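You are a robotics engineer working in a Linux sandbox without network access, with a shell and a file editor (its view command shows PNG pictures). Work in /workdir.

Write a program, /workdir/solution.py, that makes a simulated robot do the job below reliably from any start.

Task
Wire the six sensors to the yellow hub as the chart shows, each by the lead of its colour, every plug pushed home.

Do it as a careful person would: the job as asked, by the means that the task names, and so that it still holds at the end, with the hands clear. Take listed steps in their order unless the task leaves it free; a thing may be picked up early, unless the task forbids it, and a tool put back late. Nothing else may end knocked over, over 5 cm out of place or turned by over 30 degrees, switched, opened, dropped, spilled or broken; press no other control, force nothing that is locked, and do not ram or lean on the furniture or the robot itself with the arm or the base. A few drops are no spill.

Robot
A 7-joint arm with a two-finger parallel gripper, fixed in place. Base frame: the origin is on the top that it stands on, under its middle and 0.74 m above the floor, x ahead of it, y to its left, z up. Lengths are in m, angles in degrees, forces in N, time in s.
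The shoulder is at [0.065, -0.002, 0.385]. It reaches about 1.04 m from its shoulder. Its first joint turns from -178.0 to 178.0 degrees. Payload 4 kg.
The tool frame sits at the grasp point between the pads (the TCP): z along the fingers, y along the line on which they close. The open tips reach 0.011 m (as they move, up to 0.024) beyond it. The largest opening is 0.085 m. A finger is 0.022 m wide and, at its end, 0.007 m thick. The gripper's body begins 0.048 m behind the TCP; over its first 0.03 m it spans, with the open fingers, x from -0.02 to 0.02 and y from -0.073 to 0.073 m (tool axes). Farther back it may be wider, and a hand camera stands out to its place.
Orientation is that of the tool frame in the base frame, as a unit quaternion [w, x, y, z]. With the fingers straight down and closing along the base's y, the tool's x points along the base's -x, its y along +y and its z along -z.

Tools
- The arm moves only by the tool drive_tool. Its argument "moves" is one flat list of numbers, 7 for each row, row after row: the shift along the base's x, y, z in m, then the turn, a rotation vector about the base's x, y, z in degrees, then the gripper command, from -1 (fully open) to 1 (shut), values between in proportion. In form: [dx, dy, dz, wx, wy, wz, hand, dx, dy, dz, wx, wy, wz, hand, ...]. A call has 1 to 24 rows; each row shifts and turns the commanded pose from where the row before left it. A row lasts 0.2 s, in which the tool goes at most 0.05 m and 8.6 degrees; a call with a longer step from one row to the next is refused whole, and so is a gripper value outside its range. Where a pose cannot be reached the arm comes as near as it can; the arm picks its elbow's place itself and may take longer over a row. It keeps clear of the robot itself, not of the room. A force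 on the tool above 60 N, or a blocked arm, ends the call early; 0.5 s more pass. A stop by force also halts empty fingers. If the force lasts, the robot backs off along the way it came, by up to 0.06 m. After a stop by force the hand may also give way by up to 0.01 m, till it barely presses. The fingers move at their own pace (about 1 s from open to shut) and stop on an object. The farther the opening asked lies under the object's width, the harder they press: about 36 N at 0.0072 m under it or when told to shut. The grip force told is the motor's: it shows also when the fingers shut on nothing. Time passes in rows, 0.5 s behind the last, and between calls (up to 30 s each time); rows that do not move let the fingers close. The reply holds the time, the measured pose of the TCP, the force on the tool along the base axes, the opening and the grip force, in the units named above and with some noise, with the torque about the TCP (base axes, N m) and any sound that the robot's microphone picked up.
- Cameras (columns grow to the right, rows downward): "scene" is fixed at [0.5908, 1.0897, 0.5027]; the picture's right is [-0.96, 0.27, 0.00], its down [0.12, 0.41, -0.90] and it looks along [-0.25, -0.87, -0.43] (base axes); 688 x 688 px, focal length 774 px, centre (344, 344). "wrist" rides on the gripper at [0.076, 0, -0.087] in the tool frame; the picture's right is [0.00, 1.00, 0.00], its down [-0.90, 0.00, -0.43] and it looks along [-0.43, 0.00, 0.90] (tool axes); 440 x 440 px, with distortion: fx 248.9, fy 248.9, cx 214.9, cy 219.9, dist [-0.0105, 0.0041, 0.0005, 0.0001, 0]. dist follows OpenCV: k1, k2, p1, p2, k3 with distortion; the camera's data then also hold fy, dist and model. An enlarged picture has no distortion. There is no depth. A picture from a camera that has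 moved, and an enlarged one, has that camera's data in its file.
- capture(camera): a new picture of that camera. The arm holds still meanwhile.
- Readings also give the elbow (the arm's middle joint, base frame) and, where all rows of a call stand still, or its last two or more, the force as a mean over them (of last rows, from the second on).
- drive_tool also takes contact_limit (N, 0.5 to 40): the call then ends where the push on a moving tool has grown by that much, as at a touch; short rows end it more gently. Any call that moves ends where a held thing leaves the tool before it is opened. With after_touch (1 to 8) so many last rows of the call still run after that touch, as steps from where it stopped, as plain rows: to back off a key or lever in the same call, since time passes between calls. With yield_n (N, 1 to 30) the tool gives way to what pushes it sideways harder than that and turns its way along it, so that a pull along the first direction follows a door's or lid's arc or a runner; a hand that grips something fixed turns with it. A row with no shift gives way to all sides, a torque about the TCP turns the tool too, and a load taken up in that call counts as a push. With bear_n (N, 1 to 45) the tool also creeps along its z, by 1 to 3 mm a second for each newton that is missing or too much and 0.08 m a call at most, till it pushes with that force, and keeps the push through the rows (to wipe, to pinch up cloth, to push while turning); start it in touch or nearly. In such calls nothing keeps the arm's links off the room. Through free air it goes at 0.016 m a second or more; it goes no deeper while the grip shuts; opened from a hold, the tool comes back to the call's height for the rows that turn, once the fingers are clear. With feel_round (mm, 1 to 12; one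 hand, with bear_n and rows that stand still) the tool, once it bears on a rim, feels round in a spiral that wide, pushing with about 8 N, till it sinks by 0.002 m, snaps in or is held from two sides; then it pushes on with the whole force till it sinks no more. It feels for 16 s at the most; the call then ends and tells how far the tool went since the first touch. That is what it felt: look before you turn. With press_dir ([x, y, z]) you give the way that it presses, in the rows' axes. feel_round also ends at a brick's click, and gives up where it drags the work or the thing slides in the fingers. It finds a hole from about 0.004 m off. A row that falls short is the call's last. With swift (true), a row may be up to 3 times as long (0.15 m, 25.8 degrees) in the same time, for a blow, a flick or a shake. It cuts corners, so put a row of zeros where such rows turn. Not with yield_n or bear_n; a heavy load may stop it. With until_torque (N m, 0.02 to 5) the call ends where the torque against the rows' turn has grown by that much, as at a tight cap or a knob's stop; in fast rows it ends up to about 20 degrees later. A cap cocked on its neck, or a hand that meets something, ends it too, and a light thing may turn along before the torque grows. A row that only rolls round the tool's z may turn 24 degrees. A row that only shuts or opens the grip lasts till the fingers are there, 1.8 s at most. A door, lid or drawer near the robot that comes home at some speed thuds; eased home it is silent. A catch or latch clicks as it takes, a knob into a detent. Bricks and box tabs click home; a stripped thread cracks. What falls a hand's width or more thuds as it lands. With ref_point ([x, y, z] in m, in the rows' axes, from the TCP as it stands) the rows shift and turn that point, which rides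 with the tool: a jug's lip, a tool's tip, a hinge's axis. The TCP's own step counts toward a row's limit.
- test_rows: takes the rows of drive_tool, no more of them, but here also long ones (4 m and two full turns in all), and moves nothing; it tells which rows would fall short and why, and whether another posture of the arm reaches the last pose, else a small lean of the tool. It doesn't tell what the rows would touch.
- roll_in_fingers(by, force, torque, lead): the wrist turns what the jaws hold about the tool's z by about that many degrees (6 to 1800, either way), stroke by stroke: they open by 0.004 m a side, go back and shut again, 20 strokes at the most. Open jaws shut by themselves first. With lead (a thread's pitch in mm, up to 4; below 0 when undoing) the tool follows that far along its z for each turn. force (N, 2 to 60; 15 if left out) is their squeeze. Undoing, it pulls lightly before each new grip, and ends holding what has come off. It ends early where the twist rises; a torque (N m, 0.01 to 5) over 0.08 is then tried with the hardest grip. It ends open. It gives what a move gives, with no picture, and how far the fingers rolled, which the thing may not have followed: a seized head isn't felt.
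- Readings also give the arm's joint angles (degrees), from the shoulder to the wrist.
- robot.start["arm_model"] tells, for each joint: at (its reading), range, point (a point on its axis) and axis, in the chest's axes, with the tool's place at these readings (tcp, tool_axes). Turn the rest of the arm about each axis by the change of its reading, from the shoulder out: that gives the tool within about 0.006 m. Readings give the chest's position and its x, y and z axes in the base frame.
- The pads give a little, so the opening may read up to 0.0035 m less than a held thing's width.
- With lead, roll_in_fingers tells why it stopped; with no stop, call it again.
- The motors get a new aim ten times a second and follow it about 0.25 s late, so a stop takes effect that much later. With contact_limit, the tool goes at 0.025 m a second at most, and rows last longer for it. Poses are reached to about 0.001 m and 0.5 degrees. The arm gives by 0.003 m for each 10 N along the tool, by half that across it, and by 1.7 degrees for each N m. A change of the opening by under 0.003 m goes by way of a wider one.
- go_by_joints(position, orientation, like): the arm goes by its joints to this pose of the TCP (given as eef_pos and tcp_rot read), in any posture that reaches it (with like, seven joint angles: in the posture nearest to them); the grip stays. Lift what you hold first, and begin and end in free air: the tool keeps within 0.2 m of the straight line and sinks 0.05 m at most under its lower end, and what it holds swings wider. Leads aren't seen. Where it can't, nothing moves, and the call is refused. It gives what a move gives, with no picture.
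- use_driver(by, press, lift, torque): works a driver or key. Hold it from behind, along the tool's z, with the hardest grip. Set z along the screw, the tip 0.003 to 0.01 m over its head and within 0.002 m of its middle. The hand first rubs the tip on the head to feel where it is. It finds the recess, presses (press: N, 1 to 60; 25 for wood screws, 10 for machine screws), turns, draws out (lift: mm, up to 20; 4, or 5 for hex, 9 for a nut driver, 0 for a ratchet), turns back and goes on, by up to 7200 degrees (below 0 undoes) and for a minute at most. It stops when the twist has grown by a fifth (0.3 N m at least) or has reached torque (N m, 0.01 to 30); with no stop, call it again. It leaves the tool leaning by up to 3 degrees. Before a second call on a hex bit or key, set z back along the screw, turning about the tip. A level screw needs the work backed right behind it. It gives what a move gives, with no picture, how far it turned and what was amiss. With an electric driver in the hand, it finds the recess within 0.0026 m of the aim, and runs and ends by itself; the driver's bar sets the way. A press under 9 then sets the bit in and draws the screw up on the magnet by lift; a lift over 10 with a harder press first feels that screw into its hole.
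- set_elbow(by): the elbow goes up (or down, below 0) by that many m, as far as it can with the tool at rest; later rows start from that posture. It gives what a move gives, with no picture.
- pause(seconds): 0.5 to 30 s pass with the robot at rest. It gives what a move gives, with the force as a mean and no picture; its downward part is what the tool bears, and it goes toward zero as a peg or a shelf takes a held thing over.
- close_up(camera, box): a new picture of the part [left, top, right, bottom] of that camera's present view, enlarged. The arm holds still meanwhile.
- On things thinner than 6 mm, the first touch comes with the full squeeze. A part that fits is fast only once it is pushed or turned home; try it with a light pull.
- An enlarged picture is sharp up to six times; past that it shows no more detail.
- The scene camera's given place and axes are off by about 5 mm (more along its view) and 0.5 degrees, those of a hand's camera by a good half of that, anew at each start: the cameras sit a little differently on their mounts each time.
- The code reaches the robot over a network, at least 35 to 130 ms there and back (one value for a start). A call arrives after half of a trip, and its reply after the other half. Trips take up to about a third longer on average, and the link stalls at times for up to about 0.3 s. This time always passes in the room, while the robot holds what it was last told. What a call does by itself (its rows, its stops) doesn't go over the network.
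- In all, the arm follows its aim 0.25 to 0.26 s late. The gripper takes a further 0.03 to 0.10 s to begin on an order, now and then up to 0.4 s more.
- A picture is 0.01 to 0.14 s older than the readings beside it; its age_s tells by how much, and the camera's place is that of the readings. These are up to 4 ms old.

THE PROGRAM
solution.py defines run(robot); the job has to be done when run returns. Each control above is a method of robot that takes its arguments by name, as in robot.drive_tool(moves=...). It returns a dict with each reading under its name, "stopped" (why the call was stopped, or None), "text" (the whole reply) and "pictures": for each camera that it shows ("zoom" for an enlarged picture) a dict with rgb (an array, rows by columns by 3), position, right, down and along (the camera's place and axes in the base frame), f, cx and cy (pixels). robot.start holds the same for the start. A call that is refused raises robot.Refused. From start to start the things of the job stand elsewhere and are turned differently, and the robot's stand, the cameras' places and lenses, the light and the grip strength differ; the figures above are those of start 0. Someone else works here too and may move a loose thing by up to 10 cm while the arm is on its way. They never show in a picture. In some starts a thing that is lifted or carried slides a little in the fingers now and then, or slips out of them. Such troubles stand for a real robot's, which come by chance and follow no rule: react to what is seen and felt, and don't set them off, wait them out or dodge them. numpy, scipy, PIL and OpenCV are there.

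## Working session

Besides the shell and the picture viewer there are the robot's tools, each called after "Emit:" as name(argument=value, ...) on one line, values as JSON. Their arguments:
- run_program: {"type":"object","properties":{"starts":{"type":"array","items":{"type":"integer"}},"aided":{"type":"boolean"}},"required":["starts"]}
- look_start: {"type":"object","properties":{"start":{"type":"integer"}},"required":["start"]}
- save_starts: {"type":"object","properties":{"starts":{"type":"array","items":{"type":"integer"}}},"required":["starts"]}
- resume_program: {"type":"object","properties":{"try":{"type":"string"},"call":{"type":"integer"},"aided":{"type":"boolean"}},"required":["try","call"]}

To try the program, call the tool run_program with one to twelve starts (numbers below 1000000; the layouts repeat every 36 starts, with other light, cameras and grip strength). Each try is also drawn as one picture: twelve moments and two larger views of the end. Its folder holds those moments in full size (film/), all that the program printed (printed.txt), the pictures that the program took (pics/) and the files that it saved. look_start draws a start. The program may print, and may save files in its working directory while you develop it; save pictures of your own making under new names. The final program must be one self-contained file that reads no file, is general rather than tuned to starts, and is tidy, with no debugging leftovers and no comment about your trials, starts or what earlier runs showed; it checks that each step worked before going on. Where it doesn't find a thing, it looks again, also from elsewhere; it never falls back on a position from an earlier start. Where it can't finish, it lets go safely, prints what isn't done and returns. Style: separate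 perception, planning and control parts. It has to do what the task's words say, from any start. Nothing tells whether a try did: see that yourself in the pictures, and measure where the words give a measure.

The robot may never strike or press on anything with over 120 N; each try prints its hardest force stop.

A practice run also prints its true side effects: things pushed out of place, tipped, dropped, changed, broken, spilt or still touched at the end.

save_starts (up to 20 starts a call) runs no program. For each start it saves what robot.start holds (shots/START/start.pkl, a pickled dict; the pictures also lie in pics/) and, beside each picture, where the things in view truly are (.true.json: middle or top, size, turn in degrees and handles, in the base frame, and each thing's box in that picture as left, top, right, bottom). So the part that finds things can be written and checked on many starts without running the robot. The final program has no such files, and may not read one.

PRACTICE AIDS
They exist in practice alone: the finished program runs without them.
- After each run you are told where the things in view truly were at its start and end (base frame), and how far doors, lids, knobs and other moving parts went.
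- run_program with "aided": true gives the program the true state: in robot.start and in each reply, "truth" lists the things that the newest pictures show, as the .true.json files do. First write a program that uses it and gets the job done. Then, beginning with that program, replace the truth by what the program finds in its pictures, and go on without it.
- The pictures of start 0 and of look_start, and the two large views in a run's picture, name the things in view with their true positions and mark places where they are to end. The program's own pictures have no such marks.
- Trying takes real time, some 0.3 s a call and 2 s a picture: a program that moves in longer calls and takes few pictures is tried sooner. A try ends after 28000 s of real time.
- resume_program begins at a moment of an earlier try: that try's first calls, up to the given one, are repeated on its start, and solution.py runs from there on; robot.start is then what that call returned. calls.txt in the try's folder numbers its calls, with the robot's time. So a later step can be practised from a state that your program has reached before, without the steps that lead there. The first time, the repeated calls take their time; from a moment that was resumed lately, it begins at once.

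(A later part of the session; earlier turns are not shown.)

```bash
cd /workdir; cat src/f_moves.py
```

```text
# ---------------------------------------------------------------------------
# Planning: room for the hand
# ---------------------------------------------------------------------------
RELEASE_OPENING = 0.023


@lru_cache(maxsize=None)
def hand_points(opening):
    """Points on the outside of the gripper, its camera and its counterweight, in the tool frame."""
    half = opening / 2
    z, x, y = np.array([(-0.068, 0.014, 0.062 + 0.3 * half), (-0.030, 0.014, half + 0.033),
                        (-0.021, 0.014, half + 0.028), (-0.013, 0.011, half + 0.016), (0.008, 0.011, half + 0.013),
                        (FINGER_REACH, FINGER_HALF_WIDTH, half + FINGER_THICKNESS)]).T
    fingers = [(across * np.interp(level, z, x), side * np.interp(level, z, y), level)
               for level in np.linspace(z[0], z[-1], 20) for across in (-1, 0, 1) for side in (-1, 1)]
    links = product((-0.02, 0.02), (-half - 0.012, 0.0, half + 0.012), np.linspace(-0.06, -0.016, 5))
    body = [radius * heading(angle) + level * UP for angle in range(0, 360, 30)
            for radius, level in ((0.036, -0.068), (0.039, -0.10), (0.047, -0.15), (0.047, -0.22))]
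    boxes = (((0.062, 0.098), (-0.013, 0.013), (-0.112, -0.082)), ((-0.060, -0.038), (-0.022, 0.022), (-0.113, -0.078)))
    return np.vstack([fingers, list(links), body, *map(box_corners, boxes)])


def box_distance(points, box):
    low, high = np.array(box).T
    return np.linalg.norm(np.maximum(0, np.maximum(low - points, points - high)), axis=-1)


class Bench:
    """The result of a survey, and what it leaves room for."""

    def __init__(self, rail, wiring, leads):
        self.rail, self.wiring, self.leads = rail, wiring, leads
        self.plugs = [(plug, socket) for lead in leads for plug, socket in zip(lead.ends, lead.sockets)]
        parts = [(lead.colour, lead.cable, CABLE_RADIUS) for lead in leads]
        for plug, _ in self.plugs:
            parts += [(plug.colour, plug.back(np.linspace(0.016, 0.038, 6)), PLUG_RADIUS),
                      (plug.colour, plug.back(np.array([0.003, 0.008, 0.044, 0.049])), 0.0045)]
        self.points = np.vstack([points for _, points, _ in parts])
        self.colours = np.concatenate([[colour] * len(points) for colour, points, _ in parts])
        self.radii = np.concatenate([[radius] * len(points) for _, points, radius in parts])
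        self.anchored = np.isin(self.colours, [plug.colour for plug, socket in self.plugs if socket])

    def hand_gap(self, pose, opening, own=None):
        """The distance from the hand to the nearest fixed thing or plug in a socket, other than `own`."""
        points = pose.position + hand_points(opening) @ pose.axes.T
        local = self.rail.to_rail(points)
        gaps = [box_distance(points, STAND_BOX) - 0.008]
        gaps += [box_distance(local, box) for box in (RAIL_BOX, CHART_BOX, TOOL_RACK_BOX)]
        for _, socket in self.plugs:
            if socket and socket != own:
                axis = ((SOCKET_U[socket],) * 2, (0.0, 0.036), (SOCKET_Z,) * 2)
                gaps.append(box_distance(local, axis) - PLUG_RADIUS)
        return np.min(gaps)

    def fits(self, pose, opening, own=None):
        return reachable(pose) and self.hand_gap(pose, opening, own) > 0.002

    def fingers_free(self, pose, opening, colour):
        """Whether nothing but the lead to be gripped lies under or between the fingers; low cables give way."""
        low = (self.radii == CABLE_RADIUS) & (self.points[:, 2] < 0.009)
        points = self.points - np.outer(low * (self.points[:, 2] - CABLE_RADIUS), UP)
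        x, y, z = ((points - pose.position) @ pose.axes).T
        gripped = (self.colours == colour) & (np.abs(y) < 0.008)
        return not np.any(~gripped & (np.abs(x) < FINGER_HALF_WIDTH + self.radii) & (z - self.radii < FINGER_REACH)
                          & (np.abs(y) < opening / 2 + FINGER_THICKNESS + self.radii + 0.0005))

    def covered(self, colour, points, reach):
        """For each point of a lead, whether another lead passes over it within this reach."""
        others = self.points[self.colours != colour]
        near = np.linalg.norm(points[:, None, :2] - others[:, :2], axis=-1) < reach
        return np.any(near & (others[:, 2] > points[:, 2:] + 0.004), axis=1)

    def in_the_way(self, colour, spot, shifts):
        """For each low move of the fingers from the spot, how far they would run into other plugged-in leads."""
        hanging = self.points[self.anchored & (self.colours != colour), :2]
        ways = spot[:2] + np.linspace(0, 1, 25)[:, None, None] * shifts[:, :2]
        gaps = cKDTree(np.vstack([hanging, [9.0, 9.0]])).query(ways)[0]
        closing = np.maximum.accumulate(np.minimum(gaps, 0.022)) - gaps
        return np.maximum(closing.max(0), 0) * np.where(gaps[2:].min(0) < 0.005, 3, 1)

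    def awkwardness(self, colour, middles, ways):
        """For each place and direction of a plug, how hard it would be to grip there (0 if easy)."""
        u, v, _ = self.rail.to_rail(middles).T
        radius = np.linalg.norm((middles - SHOULDER)[:, :2], axis=1)
        rail_gap = np.hypot(np.maximum(np.abs(u) - RAIL_BOX[0][1], 0) * 2, np.maximum(v, 0))
        others = cKDTree(np.vstack([self.points[self.colours != colour, :2], [9.0, 9.0]]))
        crowd = np.min([others.query((middles + along * ways)[:, :2])[0] for along in (-0.012, 0, 0.012, 0.028)], axis=0)
        excesses = [(0.035 + 0.045 * np.abs(ways @ self.rail.axes[:, 0]) - rail_gap) / 0.02, (0.036 - crowd) / 0.014,
                    (radius - 0.73) / 0.05, (0.27 - radius) / 0.04, (v - 0.26) / 0.012, (u - 0.35) / 0.015,
                    (0.10 - box_distance(middles, STAND_BOX)) / 0.03, (0.01 - v) / 0.02]
        for lead in self.leads:
            if lead.ends and all(lead.sockets):
                loop = self.rail.to_rail(lead.path)
                excesses.append(0.6 * np.any((np.abs(loop[:, :1] - u) < 0.005) & (loop[:, 1:2] > v), axis=0))
        for _, socket in self.plugs:
            if socket:
                excesses.append((0.055 - np.hypot(u - SOCKET_U[socket], np.maximum(v - 0.04, 0))) / 0.02)
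        return np.maximum(excesses, 0).sum(0)


# ---------------------------------------------------------------------------
# Planning: grips
# ---------------------------------------------------------------------------
@dataclass
class Grip:
    """A way to take hold of a lead at `spot`, where it has this radius and runs along `way`."""
    spot: np.ndarray
    way: np.ndarray
    radius: float
    pose: Pose
    opening: float
    cost: float


def grip_styles(spot, way, radius):
    """Tool poses that pinch the lead at the spot, each with its cost, the best first.

    The tool may lean along the lead for reach, lean sideways to clear the rail, have its camera on
    either side, and stay above cables that lie on the bench; all that costs depth of bite.
    """
    on_plug = radius > CABLE_RADIUS
    leans, banks = ((0, 8, 15, 21), (7, 13, 18, 26, 34)) if on_plug else ((0, 8, 16, 24), (6,))
    rolls = (0, *banks, *np.negative(banks))
    floors = (0.0006, 0.0052) if on_plug else (0.0,)
    styles = []
    for flipped, lean, roll, floor in product((False, True), leans, rolls, floors):
        pitch, bank = np.radians([lean, abs(roll)])
        drop = FINGER_HALF_WIDTH * np.sin(pitch) * np.cos(bank) + (radius + FINGER_THICKNESS) * np.sin(bank)
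        bite = min((spot[2] - floor - drop) / (np.cos(pitch) * np.cos(bank)), 0.007)
        corner_bite = bite + 0.9 * FINGER_HALF_WIDTH * np.tan(pitch)
        if bite >= 0.002 if on_plug else corner_bite >= 0.0012:
            centre = spot + way * (0.0002 * lean if on_plug else 0.0)
            pose = Pose(centre, bearing(-way) + 180 * flipped, -lean if flipped else lean, roll)
            cost = 2 * ((0.007 - max(bite, 0.001)) / 0.0047) ** 2 + 0.02 * (lean + abs(roll)) + 0.4 * flipped
            styles.append((cost, pose.drawn_back(FINGER_REACH - bite)))
    return sorted(styles, key=lambda style: style[0])


def grips_at(bench, colour, spot, way, radius, own=None):
    """The grips at this spot for which the arm has reach and the hand has room, the best first."""
    for cost, pose in grip_styles(spot, way, radius):
        if not (reachable(pose) and reachable(pose.drawn_back(0.03))):
            continue
        for gap in (0.006, 0.0035):
            opening = 2 * (radius + gap)
            if (bench.fingers_free(pose, opening, colour) and bench.fits(pose, opening, own)
                    and bench.hand_gap(pose.drawn_back(0.03), opening, own) > 0.002):
                yield Grip(spot, way, radius, pose, opening, cost + 50 * (0.006 - gap))
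                break


def pins_at(bench, colour, spot, way, radius):
    """Ways to pin the cable to the bench under the shut fingers, the best first; a plug would roll away."""
    if radius > CABLE_RADIUS or spot[2] > 0.025 or bench.covered(colour, spot[None], 0.008)[0]:
        return []
    pins = []
    for offset, flipped, lean in product((0.0, 0.004, -0.004), (False, True), (0, 8, 16)):
        tip = spot * [1, 1, 0] + (2 * radius - 0.001) * UP + offset * unit(np.cross(UP, way))
        pose = Pose(tip, bearing(-way) + 180 * flipped, -lean if flipped else lean).drawn_back(FINGER_REACH)
        if bench.fits(pose, 0.0) and reachable(pose.drawn_back(0.03)):
            crowded = not bench.fingers_free(pose, 0.0, colour)
            cost = 5 + 8 * crowded + 600 * max(spot[2] - 0.008, 0) + 400 * abs(offset) + 0.1 * lean + flipped
            pins.append(Grip(spot, way, radius, pose, 0.0, cost))
    return sorted(pins, key=lambda pin: pin.cost)


def settled(plug):
    """The plug, put level on the bench if that is where it seems to lie."""
    if plug.middle[2] > PLUG_RADIUS + 0.002 or plug.way[2] > 0.2:
        return plug
    way = heading(bearing(plug.way))
    return replace(plug, tip=plug.middle * [1, 1, 0] + PLUG_RADIUS * UP + GRIP_BACK * way, way=way)


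def centred(hold):
    """A plug, given in the tool frame, as it lies once the pads have shut on it."""
    way = unit(hold.way * [1, 0, 1])
    return replace(hold, tip=hold.middle * [1, 0, 1] + GRIP_BACK * way, way=way)


def spot_offset(colour, grip, sights):
    """How far to the side of the grip's spot the lead lies in these sights."""
    offsets = np.outer(np.linspace(-0.008, 0.008, 33), unit(np.cross(UP, grip.way)))
    depths = np.mean([sight.inside(colour, grip.spot + offsets + along * grip.way)
                      for sight in sights for along in (-0.004, 0.0, 0.004)], axis=0)
    if not np.nan_to_num(depths, nan=-1).max() > -0.001:
        raise Mishap("the lead is not where it was seen")
    return offsets[np.nanargmax(depths)]


def carry_poses(start, end):
    """The way of a held plug from just above the bench to above `end`."""
    near_stand = min(box_distance(pose.position, STAND_BOX) for pose in (start, end)) < 0.06
    height = 0.145 if near_stand else 0.12
    way = (end.position - start.position) * [1, 1, 0]
    risen = start.moved(way * min(0.5, 0.025 / max(np.linalg.norm(way), 1e-3)))
    return [within_reach(pose.at_height(height)) for pose in (risen, end)]


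def socket_pose(bench, hold, socket, roll):
    """The tool pose in which the held plug (given in the tool frame) is home in the socket."""
    flipped = hold.way[0] > 0
    pose = Pose(np.zeros(3), bench.rail.yaw + 90 + 180 * flipped, np.degrees(np.arctan(-hold.way[2] / hold.way[0])), roll)
    return pose.moved(home_plug(hold.colour, bench.rail, socket).tip - pose.axes @ hold.tip)


def socket_roll(bench, hold, socket):
    """The least roll about the plug's axis at which the socket is in reach, or None."""
    for roll in sorted(range(-36, 37, 4), key=abs):
        home = socket_pose(bench, hold, socket, roll)
        before = home.moved(bench.rail.outward * 0.025)
        if all(map(reachable, (before, before.moved(0.06 * UP)))) and bench.fits(home, RELEASE_OPENING, socket):
            return roll
    return None


def swing_between(start, end):
    """How far the tool turns about the vertical on its way between the poses."""
    return (wrist_turn(end) + bearing(end.position - SHOULDER)) - (wrist_turn(start) + bearing(start.position - SHOULDER))


# ---------------------------------------------------------------------------
# Planning: the next step
# ---------------------------------------------------------------------------
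@dataclass
class Step:
    """One thing to do with a lead.

    connect: put the plug in the socket.  reseat: bring home a plug that is in it already.
    shift: lift the lead to `goal`.  rake: pin it to the bench and draw it there.
    """
    kind: str
    plug: Plug
    grip: Grip
    goal: Pose
    cost: float
    socket: str = None


def connect_step(bench, plug, socket, in_socket=False):
    """The best way to bring this plug home in the socket, or None."""
    plug, best = settled(plug), None
    for grip in grips_at(bench, plug.colour, plug.middle, plug.way, PLUG_RADIUS, socket if in_socket else None):
        if best and grip.cost > best.cost:
            break
        hold = plug.in_tool(grip.pose)
        roll = grip.pose.roll if in_socket else socket_roll(bench, hold, socket)
        if roll is not None:
            goal = socket_pose(bench, hold, socket, roll)
            cost = grip.cost + 0.01 * abs(roll) + 0.03 * max(0, abs(goal.pitch) - 12)
            if abs(swing_between(grip.pose, goal)) < 185 and (not best or cost < best.cost):
                best = Step("reseat" if in_socket else "connect", plug, grip, goal, cost, socket)
    return best


def loop_cost(bench, lead):
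    """How much the lead, once plugged in at both ends, would bar the way to other leads' loose plugs."""
    first, second = (SOCKET_U[socket] for socket in bench.wiring[lead.colour])
    depth, t = 0.26 - 0.46 * abs(first - second), np.linspace(0, 1, 40)
    loop = np.column_stack([first + (second - first) * t * t * (3 - 2 * t), 0.043 + depth * 3 * t * (1 - t)])
    cost = 0.0
    for plug, socket in bench.plugs:
        if not socket and plug.colour != lead.colour:
            place = bench.rail.to_rail(plug.middle)[:2]
            cost += np.clip((0.045 - np.linalg.norm(loop - place, axis=1).min()) / 0.02, 0, 1)
            cost += np.clip((0.1 - place[1]) / 0.025, 0, 2.5) * (min(first, second) - 0.06 < place[0] < max(first, second) + 0.06)
    for other in bench.leads:
        if other.ends and not all(other.sockets) and other is not lead:
            u, v, _ = bench.rail.to_rail(other.path).T
            cost += sum(np.clip((0.13 - v[np.abs(u - leg) < 0.01].min(initial=1.0)) / 0.06, 0, 1.2) for leg in (first, second))
    return cost


def cover_cost(bench, lead, end):
    """The risk that lifting this end scoops up other leads, or winds it round them."""
    plug, path = lead.ends[end], lead.path_from(end)
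    on_plug = bench.covered(lead.colour, plug.back(np.linspace(-0.004, PLUG_LENGTH + 0.01, 12)), 0.011).any()
    crossings = ndimage.label(bench.covered(lead.colour, path[:int(0.2 / PATH_STEP)], 0.007))[1]
    return 7.0 * on_plug + 1.0 * crossings


def trailing_cost(bench, lead, end, socket):
    """How badly the lead's other end would come to lie if this end went into the socket first."""
    plug, other = lead.ends[end], lead.ends[1 - end]
    other_socket = next(name for name in bench.wiring[lead.colour] if name != socket)
    crossed = ((other.middle - plug.middle) @ bench.rail.axes[:, 0]) * (SOCKET_U[other_socket] - SOCKET_U[socket]) < 0
    pivot = bench.rail.socket(socket) * [1, 1, 0] + 0.085 * bench.rail.outward
    way, distance = heading(bearing(other.middle - pivot)), np.linalg.norm(other.middle - pivot)
    pushed = max(0.0, 0.31 - distance)
    place = pivot + way * (0.31 - 0.3 * pushed)
    return 6 * crossed + 25 * pushed + 0.4 * min(bench.awkwardness(lead.colour, place[None], way[None])[0], 5)


def connect_steps(bench, lead):
    for end, (plug, stuck_in) in enumerate(zip(lead.ends, lead.sockets)):
        if stuck_in or not plug.seen:
            continue
        for socket in bench.wiring[lead.colour]:
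            if socket not in lead.sockets:
                step = connect_step(bench, plug, socket)
                if step:
                    trailing = 0 if any(lead.sockets) else trailing_cost(bench, lead, end, socket)
                    yield end, replace(step, cost=step.cost + cover_cost(bench, lead, end) + trailing)


def handles(lead, end):
    """Spots by which this end can be moved: distance from its plug's middle, spot, way towards the tip, radius."""
    plug, other, path = lead.ends[end], lead.ends[1 - end], lead.path_from(end)
    if plug.seen:
        yield 0.0, settled(plug).middle, settled(plug).way, PLUG_RADIUS
    for index in range(4, len(path) - (22 if lead.sockets[1 - end] else 8)):
        in_sight = np.any(np.linalg.norm(lead.cable - path[index], axis=1) < 0.004)
        if in_sight and index % (2 if index < 18 else 4) == 0:
            spot = path[index] if path[index, 2] > 0.005 else path[index] * [1, 1, 0] + CABLE_RADIUS * UP
            yield BOOT_LEFT + index * PATH_STEP, spot, heading(bearing(path[index - 2] - path[index + 2])), CABLE_RADIUS
    if other.seen and not lead.sockets[1 - end]:
        yield 2 * BOOT_LEFT + CABLE_LENGTH, settled(other).middle, -settled(other).way, PLUG_RADIUS


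def dragged(chain, shifts):
    """The place and direction of a chain's last link after its first point is drawn along each of the shifts."""
    links = np.linalg.norm(np.diff(chain, axis=0), axis=1)
    points = np.repeat(chain[:, None], len(shifts), axis=1)
    for _ in range(10):
        points[0] += shifts / 10
        for index, link in enumerate(links):
            ways = points[index + 1] - points[index]
            ways /= np.linalg.norm(ways, axis=1, keepdims=True)
            points[index + 1] = points[index] + link * ways
    return points[-1], ways


def shift_options(lead, end, distance, spot, way):
    """Moves of a handle (shifts, turns), and the plug's expected middle and direction after each.

    A short piece of cable carries its plug along stiffly; behind a long piece the plug trails, if the pull is long.
    """
    plug = lead.ends[end]
    shifts = np.array([length * heading(angle) for length in (0.04, 0.07, 0.10, 0.13, 0.16) for angle in range(0, 360, 20)])
    if distance < 0.10:
        spins = np.repeat([0, 30, -30, 60, -60], len(shifts))
        shifts, turns = np.tile(shifts, (5, 1)), turn(np.outer(spins, UP))
        return shifts, spins, spot + shifts + turns @ (plug.middle - spot), turns @ plug.way
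    lengths = np.linalg.norm(shifts, axis=1)
    shifts = shifts[(shifts @ way < 0.1 * lengths) & (lengths > 0.09)]
    between = lead.path_from(end)[:round((distance - BOOT_LEFT) / PATH_STEP) - 3][4::6][::-1]
    middles, ways = dragged(np.vstack([spot, between, plug.middle]) * [1, 1, 0], shifts)
    return shifts, np.zeros(len(shifts)), middles + PLUG_RADIUS * UP, ways


def slack_cost(bench, lead, end, distance, spot, shifts):
    """What shifts of a handle cost by pulling at the lead's other end, kinking the cable or pushing that end about."""
    other = lead.ends[1 - end]
    rest = CABLE_LENGTH + BOOT_LEFT - distance
    span, spans = (np.linalg.norm(place - other.back(PLUG_LENGTH), axis=-1) for place in (spot, spot + shifts))
    if lead.sockets[1 - end]:
        kink = 40 * np.maximum(min(rest - 0.06, 0.13, span) - spans, 0)
        return np.where(spans > max(rest - 0.03, span - 0.005), np.inf, kink)
    moved = np.abs(spans - span) if rest > 0 else np.linalg.norm(shifts, axis=1)
    ways = np.tile(other.way, (len(shifts), 1))
    places = other.middle + (ways * (ways * shifts).sum(1, keepdims=True) if rest > 0 else shifts)
    before = bench.awkwardness(lead.colour, other.middle[None], ways[:1])
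    return 3 * moved + 0.4 * np.maximum(bench.awkwardness(lead.colour, places, ways) - before, 0)


def shift_steps(bench, lead, end):
    """Ways to move the lead by some handle, gripped or else pinned, so that this end's plug can be gripped."""
    plug = lead.ends[end]
    before = bench.awkwardness(lead.colour, plug.middle[None], plug.way[None])
    for distance, spot, way, radius in handles(lead, end):
        outward = way if distance < CABLE_LENGTH else -way
        place = (bench, lead.colour, spot, outward, radius)
        grips = list(islice(grips_at(*place), 3)) or pins_at(*place)[:3]
        if not grips:
            continue
        pinned = grips[0].opening == 0
        shifts, spins, middles, ways = shift_options(lead, end, distance, spot, way)
        after, sprung_back = (bench.awkwardness(lead.colour, middles + share * (plug.middle - middles), ways) for share in (0, 0.3))
        costs = (0.7 * after + 0.5 * sprung_back + 3 * np.clip(1 - (before - after), 0, 1)
                 + slack_cost(bench, lead, end, distance, spot, shifts) + 200 * bench.in_the_way(lead.colour, spot, shifts)
                 + 2 * np.linalg.norm(shifts, axis=1) + np.abs(spins) / 120 + 6 * min(distance, 0.1)
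                 + np.maximum(bench.rail.to_rail(spot + shifts)[:, 1] - 0.26, 0) / 0.01
                 + 3 * (np.linalg.norm((middles - plug.middle)[:, :2], axis=1) < 0.025))
        costs[pinned & (spins != 0)] = np.inf
        for choice, grip in product(np.argsort(costs)[:25], grips):
            height = spot[2] if pinned else max(radius + 0.002, min(spot[2], 0.012))
            target = (spot + shifts[choice]) * [1, 1, 0] + height * UP
            goal = replace(grip.pose, yaw=grip.pose.yaw + spins[choice],
                           position=target + turn([0, 0, spins[choice]]) @ (grip.pose.position - spot))
            if np.isfinite(costs[choice]) and abs(swing_between(grip.pose, goal)) < 90 and bench.fits(goal, grip.opening):
                yield Step("rake" if pinned else "shift", plug, grip, goal, 2.5 + 0.4 * grip.cost + costs[choice])
                break


def rake_steps(bench, lead, end):
    """Ways to sweep this end away from the rail with the shut fingers, where there is no room to grip it."""
    plug, rail = lead.ends[end], bench.rail
    for distance, spot, way, radius in handles(lead, end):
        v = rail.to_rail(spot)[1]
        if distance > 0.13 or not 0.012 < v < 0.21 or spot[2] > 0.015 or abs(way @ rail.outward) > 0.7:
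            continue
        tip = spot + rail.outward * (max(0.0235, v - radius - 0.014) - v) + radius * UP
        for roll in (0, 10, -10, 20, -20):
            pose = Pose(tip, rail.yaw + 90, 0.0, roll).drawn_back(FINGER_REACH)
            goals = [pose.moved(rail.outward * max(target - v, target - 0.05)) for target in (0.09, 0.105, 0.12)]
            if bench.fits(pose, 0.0) and bench.fits(goals[-1], 0.0):
                shifts = np.array([goal.position - pose.position for goal in goals])
                costs = (bench.awkwardness(lead.colour, plug.middle + 0.85 * shifts, np.tile(plug.way, (3, 1)))
                         + 300 * bench.in_the_way(lead.colour, tip, shifts))
                cost = 4 + 0.5 * costs.min() + 10 * abs(distance - 0.04) + 40 * max(0, 0.025 - v) + 0.02 * abs(roll)
                cost += (v > 0.07) * (3 + 3 * (not bench.fingers_free(pose, 0.0, lead.colour)))
                yield Step("rake", plug, Grip(spot, way, radius, pose, 0.0, 0.0), goals[int(costs.argmin())], cost)
                break


def lead_cost(bench, lead):
    """Half-wired leads come first, then those near the rail, which later loops would bury."""
    if any(lead.sockets):
        return -3.0
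    return 28 * bench.rail.to_rail(lead.path)[:, 1].mean() + 2 * loop_cost(bench, lead)


def repeat_cost(step, tried):
    """What speaks against a step among those tried since a plug last went home."""
    cost = 0.0
    for earlier in tried:
        if earlier.plug.colour == step.plug.colour:
            cost += 1.2 * (step.kind != "connect")
            if earlier.kind == step.kind and np.linalg.norm(step.plug.middle - earlier.plug.middle) < 0.03:
                cost += 0.8 + 2.0 * (np.linalg.norm(step.grip.spot - earlier.grip.spot) < 0.015)
    return cost


def lead_steps(bench, lead, tried):
    """Ways to connect the lead's loose ends and, if none is good, ways to move them to better places."""
    connects = list(connect_steps(bench, lead))
    steps = [step for _, step in connects]
    if min((step.cost + repeat_cost(step, tried) for step in steps), default=np.inf) > 2.5:
        for end in (0, 1):
            if not lead.sockets[end]:
                easy = any(own == end and step.cost + repeat_cost(step, tried) < 4 for own, step in connects)
                steps += [replace(step, cost=step.cost + 3 * easy)
                          for step in (*shift_steps(bench, lead, end), *rake_steps(bench, lead, end))]
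    return steps


def plan_steps(bench, unsure, tried):
    """All useful next steps, the best first.  The plugs in the `unsure` sockets need another push."""
    pushes = [connect_step(bench, plug, socket, in_socket=True) for plug, socket in bench.plugs if socket in unsure]
    steps = [replace(step, cost=-5.0) for step in pushes if step]
    for lead in bench.leads:
        if lead.ends and not all(lead.sockets):
            priority = lead_cost(bench, lead)
            steps += [replace(step, cost=step.cost + priority) for step in lead_steps(bench, lead, tried)]
    return sorted((replace(step, cost=step.cost + repeat_cost(step, tried)) for step in steps), key=lambda step: step.cost)
```

```bash
cd /workdir; cat src/h_job.py; cat dev/tail.py
```

```text
# ---------------------------------------------------------------------------
# Control: getting to know the bench
# ---------------------------------------------------------------------------
def rail_guesses(arm):
    """Rough poses of the rail: from the scene camera first, then from the hand camera all round the robot."""
    yield find_rail(View(arm.robot.start["pictures"]["scene"]))
    yield find_rail(View(arm.robot.capture(camera="scene")["pictures"]["scene"]))
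    for pose in search_poses():
        arm.swing_to(pose)
        yield find_rail(arm.look())


def measure_rail(arm):
    """Finds the rail, and calibrates the hand camera on its sockets."""
    arm.go(within_reach(arm.aim.at_height(0.42)))
    for rail in filter(None, rail_guesses(arm)):
        arm.swing_to(survey_poses(rail)[0])
        rail = find_rail(arm.look()) or rail
        pictures = []
        for pose in socket_looks(rail):
            arm.go(pose, rest=5)
            pictures.append(arm.look().picture)
        rail, error, sound = calibrate(pictures, rail)
        arm.go(survey_poses(rail)[0], rest=1)
        if sound:
            arm.camera_error = error
            return rail
    raise Trouble("the hub was not found")


def learn_wiring(arm, rail, gains):
    """Reads the chart from several poses, until two readings agree."""
    readings = []
    for pose in chart_looks(rail):
        arm.go(pose, rest=1)
        reading = read_chart(arm.look(), gains)
        if reading in readings:
            return reading
        readings += [reading] if reading else []
    if len(readings) != 1:
        raise Trouble("the chart could not be read")
    return readings[0]


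# ---------------------------------------------------------------------------
# Control: the job
# ---------------------------------------------------------------------------
CLEAR_Z, LOOK_GAP = 0.26, 0.020
# The push at which a move among the leads ends; a plug needs 10 N to be pulled out.
GENTLE = 6.0
# Where to try next, sideways and up, when the tip meets the socket's face instead of its hole.
SEARCH_OFFSETS = ((0, 0), (0, -0.0028), (0, 0.0028), (0.0022, 0), (-0.0022, 0), (0, -0.0055), (0, 0.0055))
# A tight cable can hold a latched plug this far out, however often it is pushed.
LATCH_PLAY = 0.002
MOST_STEPS = 70


class Job:
    """Surveys the bench, does the best step, and goes on so until every plug is home."""

    def __init__(self, arm):
        self.arm = arm
        self.rail = measure_rail(arm)
        self.gains = white_balance(arm.look(), self.rail)
        self.wiring = learn_wiring(arm, self.rail, self.gains)
        self.colour_at = {socket: colour for colour, sockets in self.wiring.items() for socket in sockets}
        self.bench = None
        self.filled = set()     # the sockets that hold their plugs
        self.unsure = set()     # those of them whose plugs may not be home
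        self.pushed_again = []  # the sockets whose plugs have had another full push
        self.tried = []         # the steps since a plug last went home
        self.picked_at = None

    def undone(self):
        return [f"{colour} lead to {'sensor' if socket in SENSORS else 'hub port'} {socket}"
                for socket, colour in self.colour_at.items() if socket not in self.filled - self.unsure]

    def work(self):
        actions = {"connect": self.connect, "reseat": self.reseat, "shift": self.shift, "rake": self.rake}
        idle = 0
        for _ in range(MOST_STEPS):
            self.survey(idle)
            if not self.undone():
                self.inspect()
                if not self.undone():
                    return
            steps = plan_steps(self.bench, self.unsure, self.tried)
            idle = 0 if steps else idle + 1
            if idle > 3:
                raise Trouble("no way was found to get hold of the remaining plugs")
            if steps:
                self.tried.append(steps[0])
                try:
                    actions[steps[0].kind](steps[0])
                except Mishap as mishap:
                    print(f"{steps[0].plug.colour} lead: {mishap}; looking again")
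                self.withdraw()
        raise Trouble("too many steps have failed")

    def survey(self, variant):
        """Looks at the whole bench from above, and finds the leads."""
        arm, rail, stations = self.arm, self.rail, []
        arm.opening, arm.aim = FULL_OPENING, arm.pose
        for pose in survey_poses(rail, variant):
            arm.go(pose, rest=1)
            arm.raise_elbow()
            stations.append([self.sight_of(rail.to_base([u, 0.155, 0.0]), 0.17) for u in (-0.3, 0.0, 0.3)])
        if arm.pops:
            self.filled, self.pushed_again, arm.pops = set(), [], 0
        leads = [find_lead(stations, colour, rail, sockets, self.filled) for colour, sockets in self.wiring.items()]
        self.bench = Bench(rail, self.wiring, leads)
        self.filled = {socket for _, socket in self.bench.plugs if socket}
        self.unsure &= self.filled

    def inspect(self):
        """Looks closely at every socket, to see that its plug is there and in as deep as the others."""
        readings = {socket: [] for socket in SOCKET_U}
        for sockets, variant in product(("DEF", "456", "123", "ABC"), (0, 1)):
            self.arm.go(inspection_pose(self.rail, sockets, variant), rest=3)
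            for socket in sockets:
                sight = self.sight_of(self.rail.socket(socket) + 0.02 * self.rail.outward, 0.035)
                short = inspect_socket(self.colour_at[socket], self.rail, socket, sight)
                readings[socket] += [] if short is None else [short]
        shorts = {socket: np.mean(found) for socket, found in readings.items() if found}
        self.filled = set(shorts)
        self.unsure = {socket for socket in standing_out(shorts)
                       if shorts[socket] > LATCH_PLAY or self.pushed_again.count(socket) < 2}
        self.arm.go(survey_poses(self.rail)[2])

    def sight_of(self, point, reach):
        corners = point + box_corners(((-reach, reach), (-reach, reach), (0.0, 0.0))) @ self.rail.axes.T
        return Sight(self.arm.look_at(corners), self.gains)

    def look_closely(self, grip):
        """Brings the hand over the grip, and returns two sights of the spot taken on the way."""
        arm, above = self.arm, grip.pose.drawn_back(0.05)
        high = above.moved(0.07 * UP)
        beside = [within_reach(high.moved(side * 0.05 * grip.pose.axes[:, 1])) for side in (1, -1)]
        aside = max(beside, key=lambda pose: self.bench.hand_gap(pose, grip.opening))
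        arm.opening = grip.opening
        arm.reach(within_reach(aside.moved(0.06 * UP)), aside, rest=1)
        sights = [self.sight_of(grip.spot, 0.045)]
        arm.reach(within_reach(high), within_reach(above, *WRIST_RANGE), step=0.02, rest=1)
        return sights + [self.sight_of(grip.spot, 0.04)]

    def refind(self, plug, sights):
        found = fit_plug(plug, sights, [0.004, 0.004, 0.004, 0.2, 0.15])
        if not found.seen or np.linalg.norm(found.middle - plug.middle) > 0.012:
            raise Mishap("the plug is not where it was seen")
        return found

    def take(self, grip):
        """Comes down on the spot and shuts the fingers on the lead."""
        arm = self.arm
        arm.opening = grip.opening
        arm.reach(grip.pose.drawn_back(0.025), contact_limit=2 * GENTLE)
        arm.settle(grip.pose.drawn_back(0.025), tolerance=0.001, tries=3)
        if arm.go(grip.pose.drawn_back(0.001), step=0.005, contact_limit=GENTLE):
            arm.settle(grip.pose, tries=3)
        if (grip.pose.position - arm.pose.position) @ grip.pose.axes[:, 2] > 0.4 * grip.radius + 0.001:
            raise Mishap("something is under the fingers")
        self.picked_at = arm.pose
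        arm.set_opening(0.0)
        self.check_hold(grip)

    def check_hold(self, grip):
        least = 0.0136 if grip.radius == PLUG_RADIUS else 0.0014
        if not least < self.arm.width < 2 * grip.radius + 0.003:
            raise Mishap("the fingers do not hold what they should")

    def connect(self, step):
        """Grips the plug, carries it to its socket and pushes it home."""
        arm = self.arm
        plug = self.refind(step.plug, self.look_closely(step.grip))
        step = connect_step(self.bench, plug, step.socket)
        if not step:
            raise Mishap("there is no room to grip the plug")
        self.take(step.grip)
        hold = centred(step.plug.in_tool(arm.pose))
        self.carry(step)
        self.insert(step, hold)

    def reseat(self, step):
        """Gives a plug that is in its socket a full push."""
        self.look_closely(step.grip)
        self.take(step.grip)
        self.press(self.arm.pose, self.arm.snaps)
        self.let_go_in_socket()
        self.unsure.discard(step.socket)
        self.pushed_again.append(step.socket)

    def carry(self, step):
        """Brings the gripped plug over the other leads, to just in front of its socket."""
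        arm = self.arm
        before = step.goal.moved(self.rail.outward * (HOME_DEPTH + LOOK_GAP))
        lifted = arm.aim.drawn_back(0.03)
        if not arm.go(lifted, *carry_poses(lifted, before), before, step=0.02, contact_limit=GENTLE):
            self.check_hold(step.grip)
            raise Mishap("the lead is caught")

    def measure_hold(self, hold):
        """Where the plug now lies in the fingers."""
        pose = self.arm.pose
        expected = hold.in_base(pose)
        view = self.arm.look_at(expected.back(np.array([-0.016, PLUG_LENGTH + 0.016])))
        return held_plug(expected, view, -pose.axes[:, 2]).in_tool(pose)

    def insert(self, step, hold):
        """Feels for the socket's hole with the tip, and pushes the plug in until it snaps."""
        arm, outward = self.arm, self.rail.outward
        for sideways, up in SEARCH_OFFSETS:
            self.check_hold(step.grip)
            hold = self.measure_hold(hold)
            home = socket_pose(self.bench, hold, step.socket, step.goal.roll).moved(self.rail.axes @ [sideways, 0, up])
            before = home.moved(outward * (HOME_DEPTH + 0.004))
            arm.reach(before, step=0.005, contact_limit=2 * GENTLE)
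            arm.settle(before)
            snaps = arm.snaps
            arm.go(home, step=0.004, rest=2)
            if (arm.pose.position - home.position) @ outward < 0.008:
                self.press(home, snaps)
            if arm.snaps > snaps:
                self.let_go_in_socket()
                self.filled.add(step.socket)
                self.tried = []
                return
            arm.reach(home.moved(outward * (HOME_DEPTH + LOOK_GAP)), step=0.008, rest=1)
        raise Mishap("the plug did not go into its socket")

    def press(self, home, snaps):
        """Pushes the plug on, by aiming ever farther beyond home, until it snaps or the force is ample."""
        arm, outward = self.arm, self.rail.outward
        for beyond in (0.013, 0.019, 0.025, 0.031):
            if arm.snaps > snaps or arm.force @ outward > 26:
                break
            arm.go(home.moved(-beyond * outward), step=0.003, rest=2)

    def let_go_in_socket(self):
        """Takes the push off, and opens the fingers."""
        arm = self.arm
        arm.go(arm.aim.moved(self.rail.outward * ((arm.pose.position - arm.aim.position) @ self.rail.outward)), step=0.008)
        arm.set_opening(RELEASE_OPENING)

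    def shift(self, step):
        """Lifts the lead by a plug or by its cable, and lays it down elsewhere."""
        arm, grip = self.arm, step.grip
        offset = spot_offset(step.plug.colour, grip, self.look_closely(grip))
        self.take(replace(grip, pose=grip.pose.moved(offset)))
        if not arm.go(arm.aim.drawn_back(0.02), step.goal.moved(0.02 * UP), step=0.012, contact_limit=0.7 * GENTLE):
            arm.go(arm.aim.moved(0.2 * (self.picked_at.position - arm.aim.position) * [1, 1, 0]))
        arm.go(arm.aim.at_height(step.goal.position[2]), step=0.005, contact_limit=0.5 * GENTLE)
        arm.set_opening(grip.opening)

    def rake(self, step):
        """Sets the shut fingers down on the lead, or behind it, and draws it over the bench."""
        arm, grip = self.arm, step.grip
        offset = spot_offset(step.plug.colour, grip, self.look_closely(replace(grip, opening=RELEASE_OPENING)))
        pose = grip.pose.moved(offset) if self.bench.fits(grip.pose.moved(offset), 0.0) else grip.pose
        arm.set_opening(0.0)
        arm.reach(pose.drawn_back(0.015), contact_limit=GENTLE)
        arm.settle(pose.drawn_back(0.015), tries=3)
        floor = pose.at_height(FINGER_REACH * -pose.axes[2, 2] + 0.0005)
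        touched = not arm.go(floor, step=0.003, contact_limit=4)
        options = dict(bear_n=6) if touched else dict(contact_limit=GENTLE)
        arm.go(arm.aim.moved(step.goal.position - grip.pose.position), step=0.006, **options)
        arm.aim = arm.pose

    def withdraw(self):
        """Lays down what the fingers may still hold, and lifts the hand clear."""
        arm = self.arm
        if arm.opening == 0 and arm.width > 0.001:
            self.put_back()
        arm.go(arm.aim.drawn_back(0.04), contact_limit=GENTLE)
        if arm.opening > 0 and self.bench.fits(arm.aim, 0.045):
            arm.opening = max(arm.opening, 0.045)
        for limit, swing in ((5, 40), (5, -80), (8, 40), (12, 0), (20, 0), (35, 0), (35, 0)):
            if arm.go(within_reach(arm.aim.at_height(max(CLEAR_Z, arm.aim.position[2]))), contact_limit=limit):
                return
            self.shake_off(swing)

    def put_back(self):
        """Returns the held lead to where it was picked up."""
        arm, above = self.arm, self.picked_at.drawn_back(0.03)
        if np.linalg.norm(arm.pose.position - self.picked_at.position) > 0.04:
            arm.go(*carry_poses(arm.aim, above), above, step=0.02, contact_limit=2 * GENTLE)
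        arm.go(arm.aim.at_height(self.picked_at.position[2] + 0.001), step=0.005, contact_limit=GENTLE)
        arm.set_opening(arm.width + 0.012)

    def shake_off(self, swing):
        """Slackens a cable that hangs on the hand, and lets it slip off by turning and working the fingers."""
        arm = self.arm
        slack = arm.aim.moved(0.03 * self.rail.outward).at_height(max(arm.aim.position[2] - 0.04, min(arm.aim.position[2], 0.115)))
        for pose in (within_reach(slack), replace(within_reach(slack), yaw=slack.yaw + swing)):
            if self.bench.fits(pose, arm.opening):
                arm.go(pose, contact_limit=GENTLE)
        if self.bench.fits(arm.aim, FULL_OPENING):
            arm.set_opening(RELEASE_OPENING if arm.opening == FULL_OPENING else FULL_OPENING)


def run(robot):
    job = None
    try:
        job = Job(Arm(robot))
        job.work()
        print("All twelve plugs are home.")
    except (Trouble, robot.Refused) as trouble:
        if job:
            job.withdraw()
        print(f"Stopped: {trouble}.  Not done: {', '.join(job.undone()) if job else 'all six leads'}.")


# ======================= DEV TAIL =======================
import pickle as _pk, time as _time, traceback as _tb
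_LOG=open('log.txt','w')
def _log(*a): print(*a,file=_LOG,flush=True)
_S={'n':0,'rail':None,'k':0}
def _mm(p): return '('+','.join(f'{a*1000:.1f}' for a in (_S['rail'].to_rail(p) if _S['rail'] else p))+')'
def _pp(p): return f"{_mm(p.position)} y{wrapped(p.yaw-(_S['rail'].yaw if _S['rail'] else 0)):.1f} p{p.pitch:.1f} r{p.roll:.1f}"
def _pl(p): return f"mid{np.round(p.middle*1000,1)} tip{np.round(p.tip*1000,1)} tilt{np.degrees(np.arcsin(p.way[2])):.1f} fit{p.misfit*1000:.2f}"
class _Robot:
    def __init__(s,r): s.r=r; s.start=r.start; s.Refused=r.Refused
    def __getattr__(s,name):
        def call(**k):
            r=getattr(s.r,name)(**k); _S['n']+=1
            if 'eef_pos' in r:
                w,x,y,z=r['tcp_rot']; p=Pose.of(r['eef_pos'],Rotation.from_quat([x,y,z,w]).as_matrix())
                f=np.array(r.get('mean force',r['force'])); f=f@_S['rail'].axes if _S['rail'] else f
                o={a:b for a,b in k.items() if a not in('moves','position','orientation','like')}
                _log(f"  #{_S['n']} t{r['t']:.0f} {name[:5]} n{len(k.get('moves',[]))//7} {o or ''} {_pp(p)} F{np.round(f,1)} w{r['width']*1000:.1f} j{[int(a) for a in r['joint angles']]} {r.get('heard','')} {r['stopped'] or ''}")
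            else: _log(f"  #{_S['n']} {name}")
            return r
        return call
def _wrap(owner,name,before=None,after=None):
    g=globals(); f=getattr(owner,name) if owner else g[name]
    def w(*a,**k):
        if before: before(*a,**k)
        try: r=f(*a,**k)
        except Mishap as e:
            _log('  MISHAP in',name,e); raise
        if after: after(r,*a,**k)
        return r
    setattr(owner,name,w) if owner else g.__setitem__(name,w)
def _jpg(pic):
    d={k:v for k,v in pic.items() if k!='rgb'}; d['png']=cv2.imencode('.png',np.asarray(pic['rgb']))[1]; return d
def _after_rail(r,arm): _S['rail']=r; _log('RAIL',r,arm.camera_error); _S['err']=arm.camera_error
def _after_survey(r,job,*a):
    _S['k']+=1; b=job.bench
    _log(f"SURVEY {_S['k']} call {_S['n']} undone {len(job.undone())} "+' '.join(f"{s}:{depth_short(p,job.rail)*1000:.1f}" for p,s in b.plugs if s))
    _pk.dump(dict(rail=vars(job.rail),err=job.arm.camera_error,gains=job.gains,wiring=job.wiring,call=_S['n'],per=3,
        leads=[dict(vars(L),ends=[vars(p) for p in L.ends]) for L in b.leads]),open(f"survey{_S['k']:02d}.pkl",'wb'))
def _after_plan(steps,bench,unsure,tried):
    for i,x in enumerate(steps[:3]): _log('STEP' if i==0 else '  alt',_say(x))
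def _say(x):
    g=x.grip
    return f"{x.kind} {x.plug.colour} plug{_mm(x.plug.middle)} grip {_pp(g.pose)} rad{g.radius*1000:.1f} o{g.opening*1000:.0f} -> {x.socket or ''} {_pp(x.goal)} cost {x.cost:.1f}"
_wrap(None,'measure_rail',after=_after_rail)
_wrap(None,'read_chart',after=lambda r,*a:_log('CHART',r))
_wrap(Job,'survey',after=_after_survey)
_wrap(None,'plan_steps',after=_after_plan)
_wrap(Job,'refind',after=lambda r,job,p,s:_log(f"  REFIND {_mm(p.middle)}->{_mm(r.middle)} dir {wrapped(bearing(p.way)-job.rail.yaw):.0f}->{wrapped(bearing(r.way)-job.rail.yaw):.0f} tilt {np.degrees(p.way[2]):.1f}->{np.degrees(r.way[2]):.1f} fit {r.misfit*1000:.2f}"))
_wrap(Job,'take',before=lambda job,g:_log('  TAKE',_pp(g.pose),f'o{g.opening*1000:.0f}'))
_wrap(Job,'carry',before=lambda job,s:_log('  CARRY'))
def _after_hold(r,job,h):
    _log('  HOLD was',_pl(h),'| found',_pl(r))
_wrap(Job,'measure_hold',after=_after_hold)
_wrap(Job,'insert',before=lambda job,s,h:_log('  PUSH home',_pp(socket_pose(job.bench,h,s.socket,s.goal.roll))),after=lambda r,job,s,h:_log('  HOME',s.socket,'unsure' if s.socket in job.unsure else ''))
_wrap(Job,'reseat',before=lambda job,s:_log('  AGAIN',s.socket))
_wrap(Job,'shake_off',before=lambda job,s:_log('  SHAKE'))
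_wrap(Job,'put_back',before=lambda job:_log('  PUTBACK'))
_wrap(None,'inspect_socket',after=lambda r,c,rail,s,v:_log('  INSPECT',s,None if r is None else round(r*1000,1)))
_wrap(None,'spot_offset',after=lambda r,*a:_log('  OFFSET',np.round(r*1000,1)))
for _n in ('connect','shift','rake'): _wrap(Job,_n)
_wrap(Job,'withdraw',before=lambda job:_log('  WITHDRAW'))
_run=run
def run(robot):
    t=_time.time()
    try: _run(_Robot(robot))
    except Exception: _log(_tb.format_exc()); print(_tb.format_exc()[-600:])
    print('surveys',_S['k'],'calls',_S['n'],'real',int(_time.time()-t))
```

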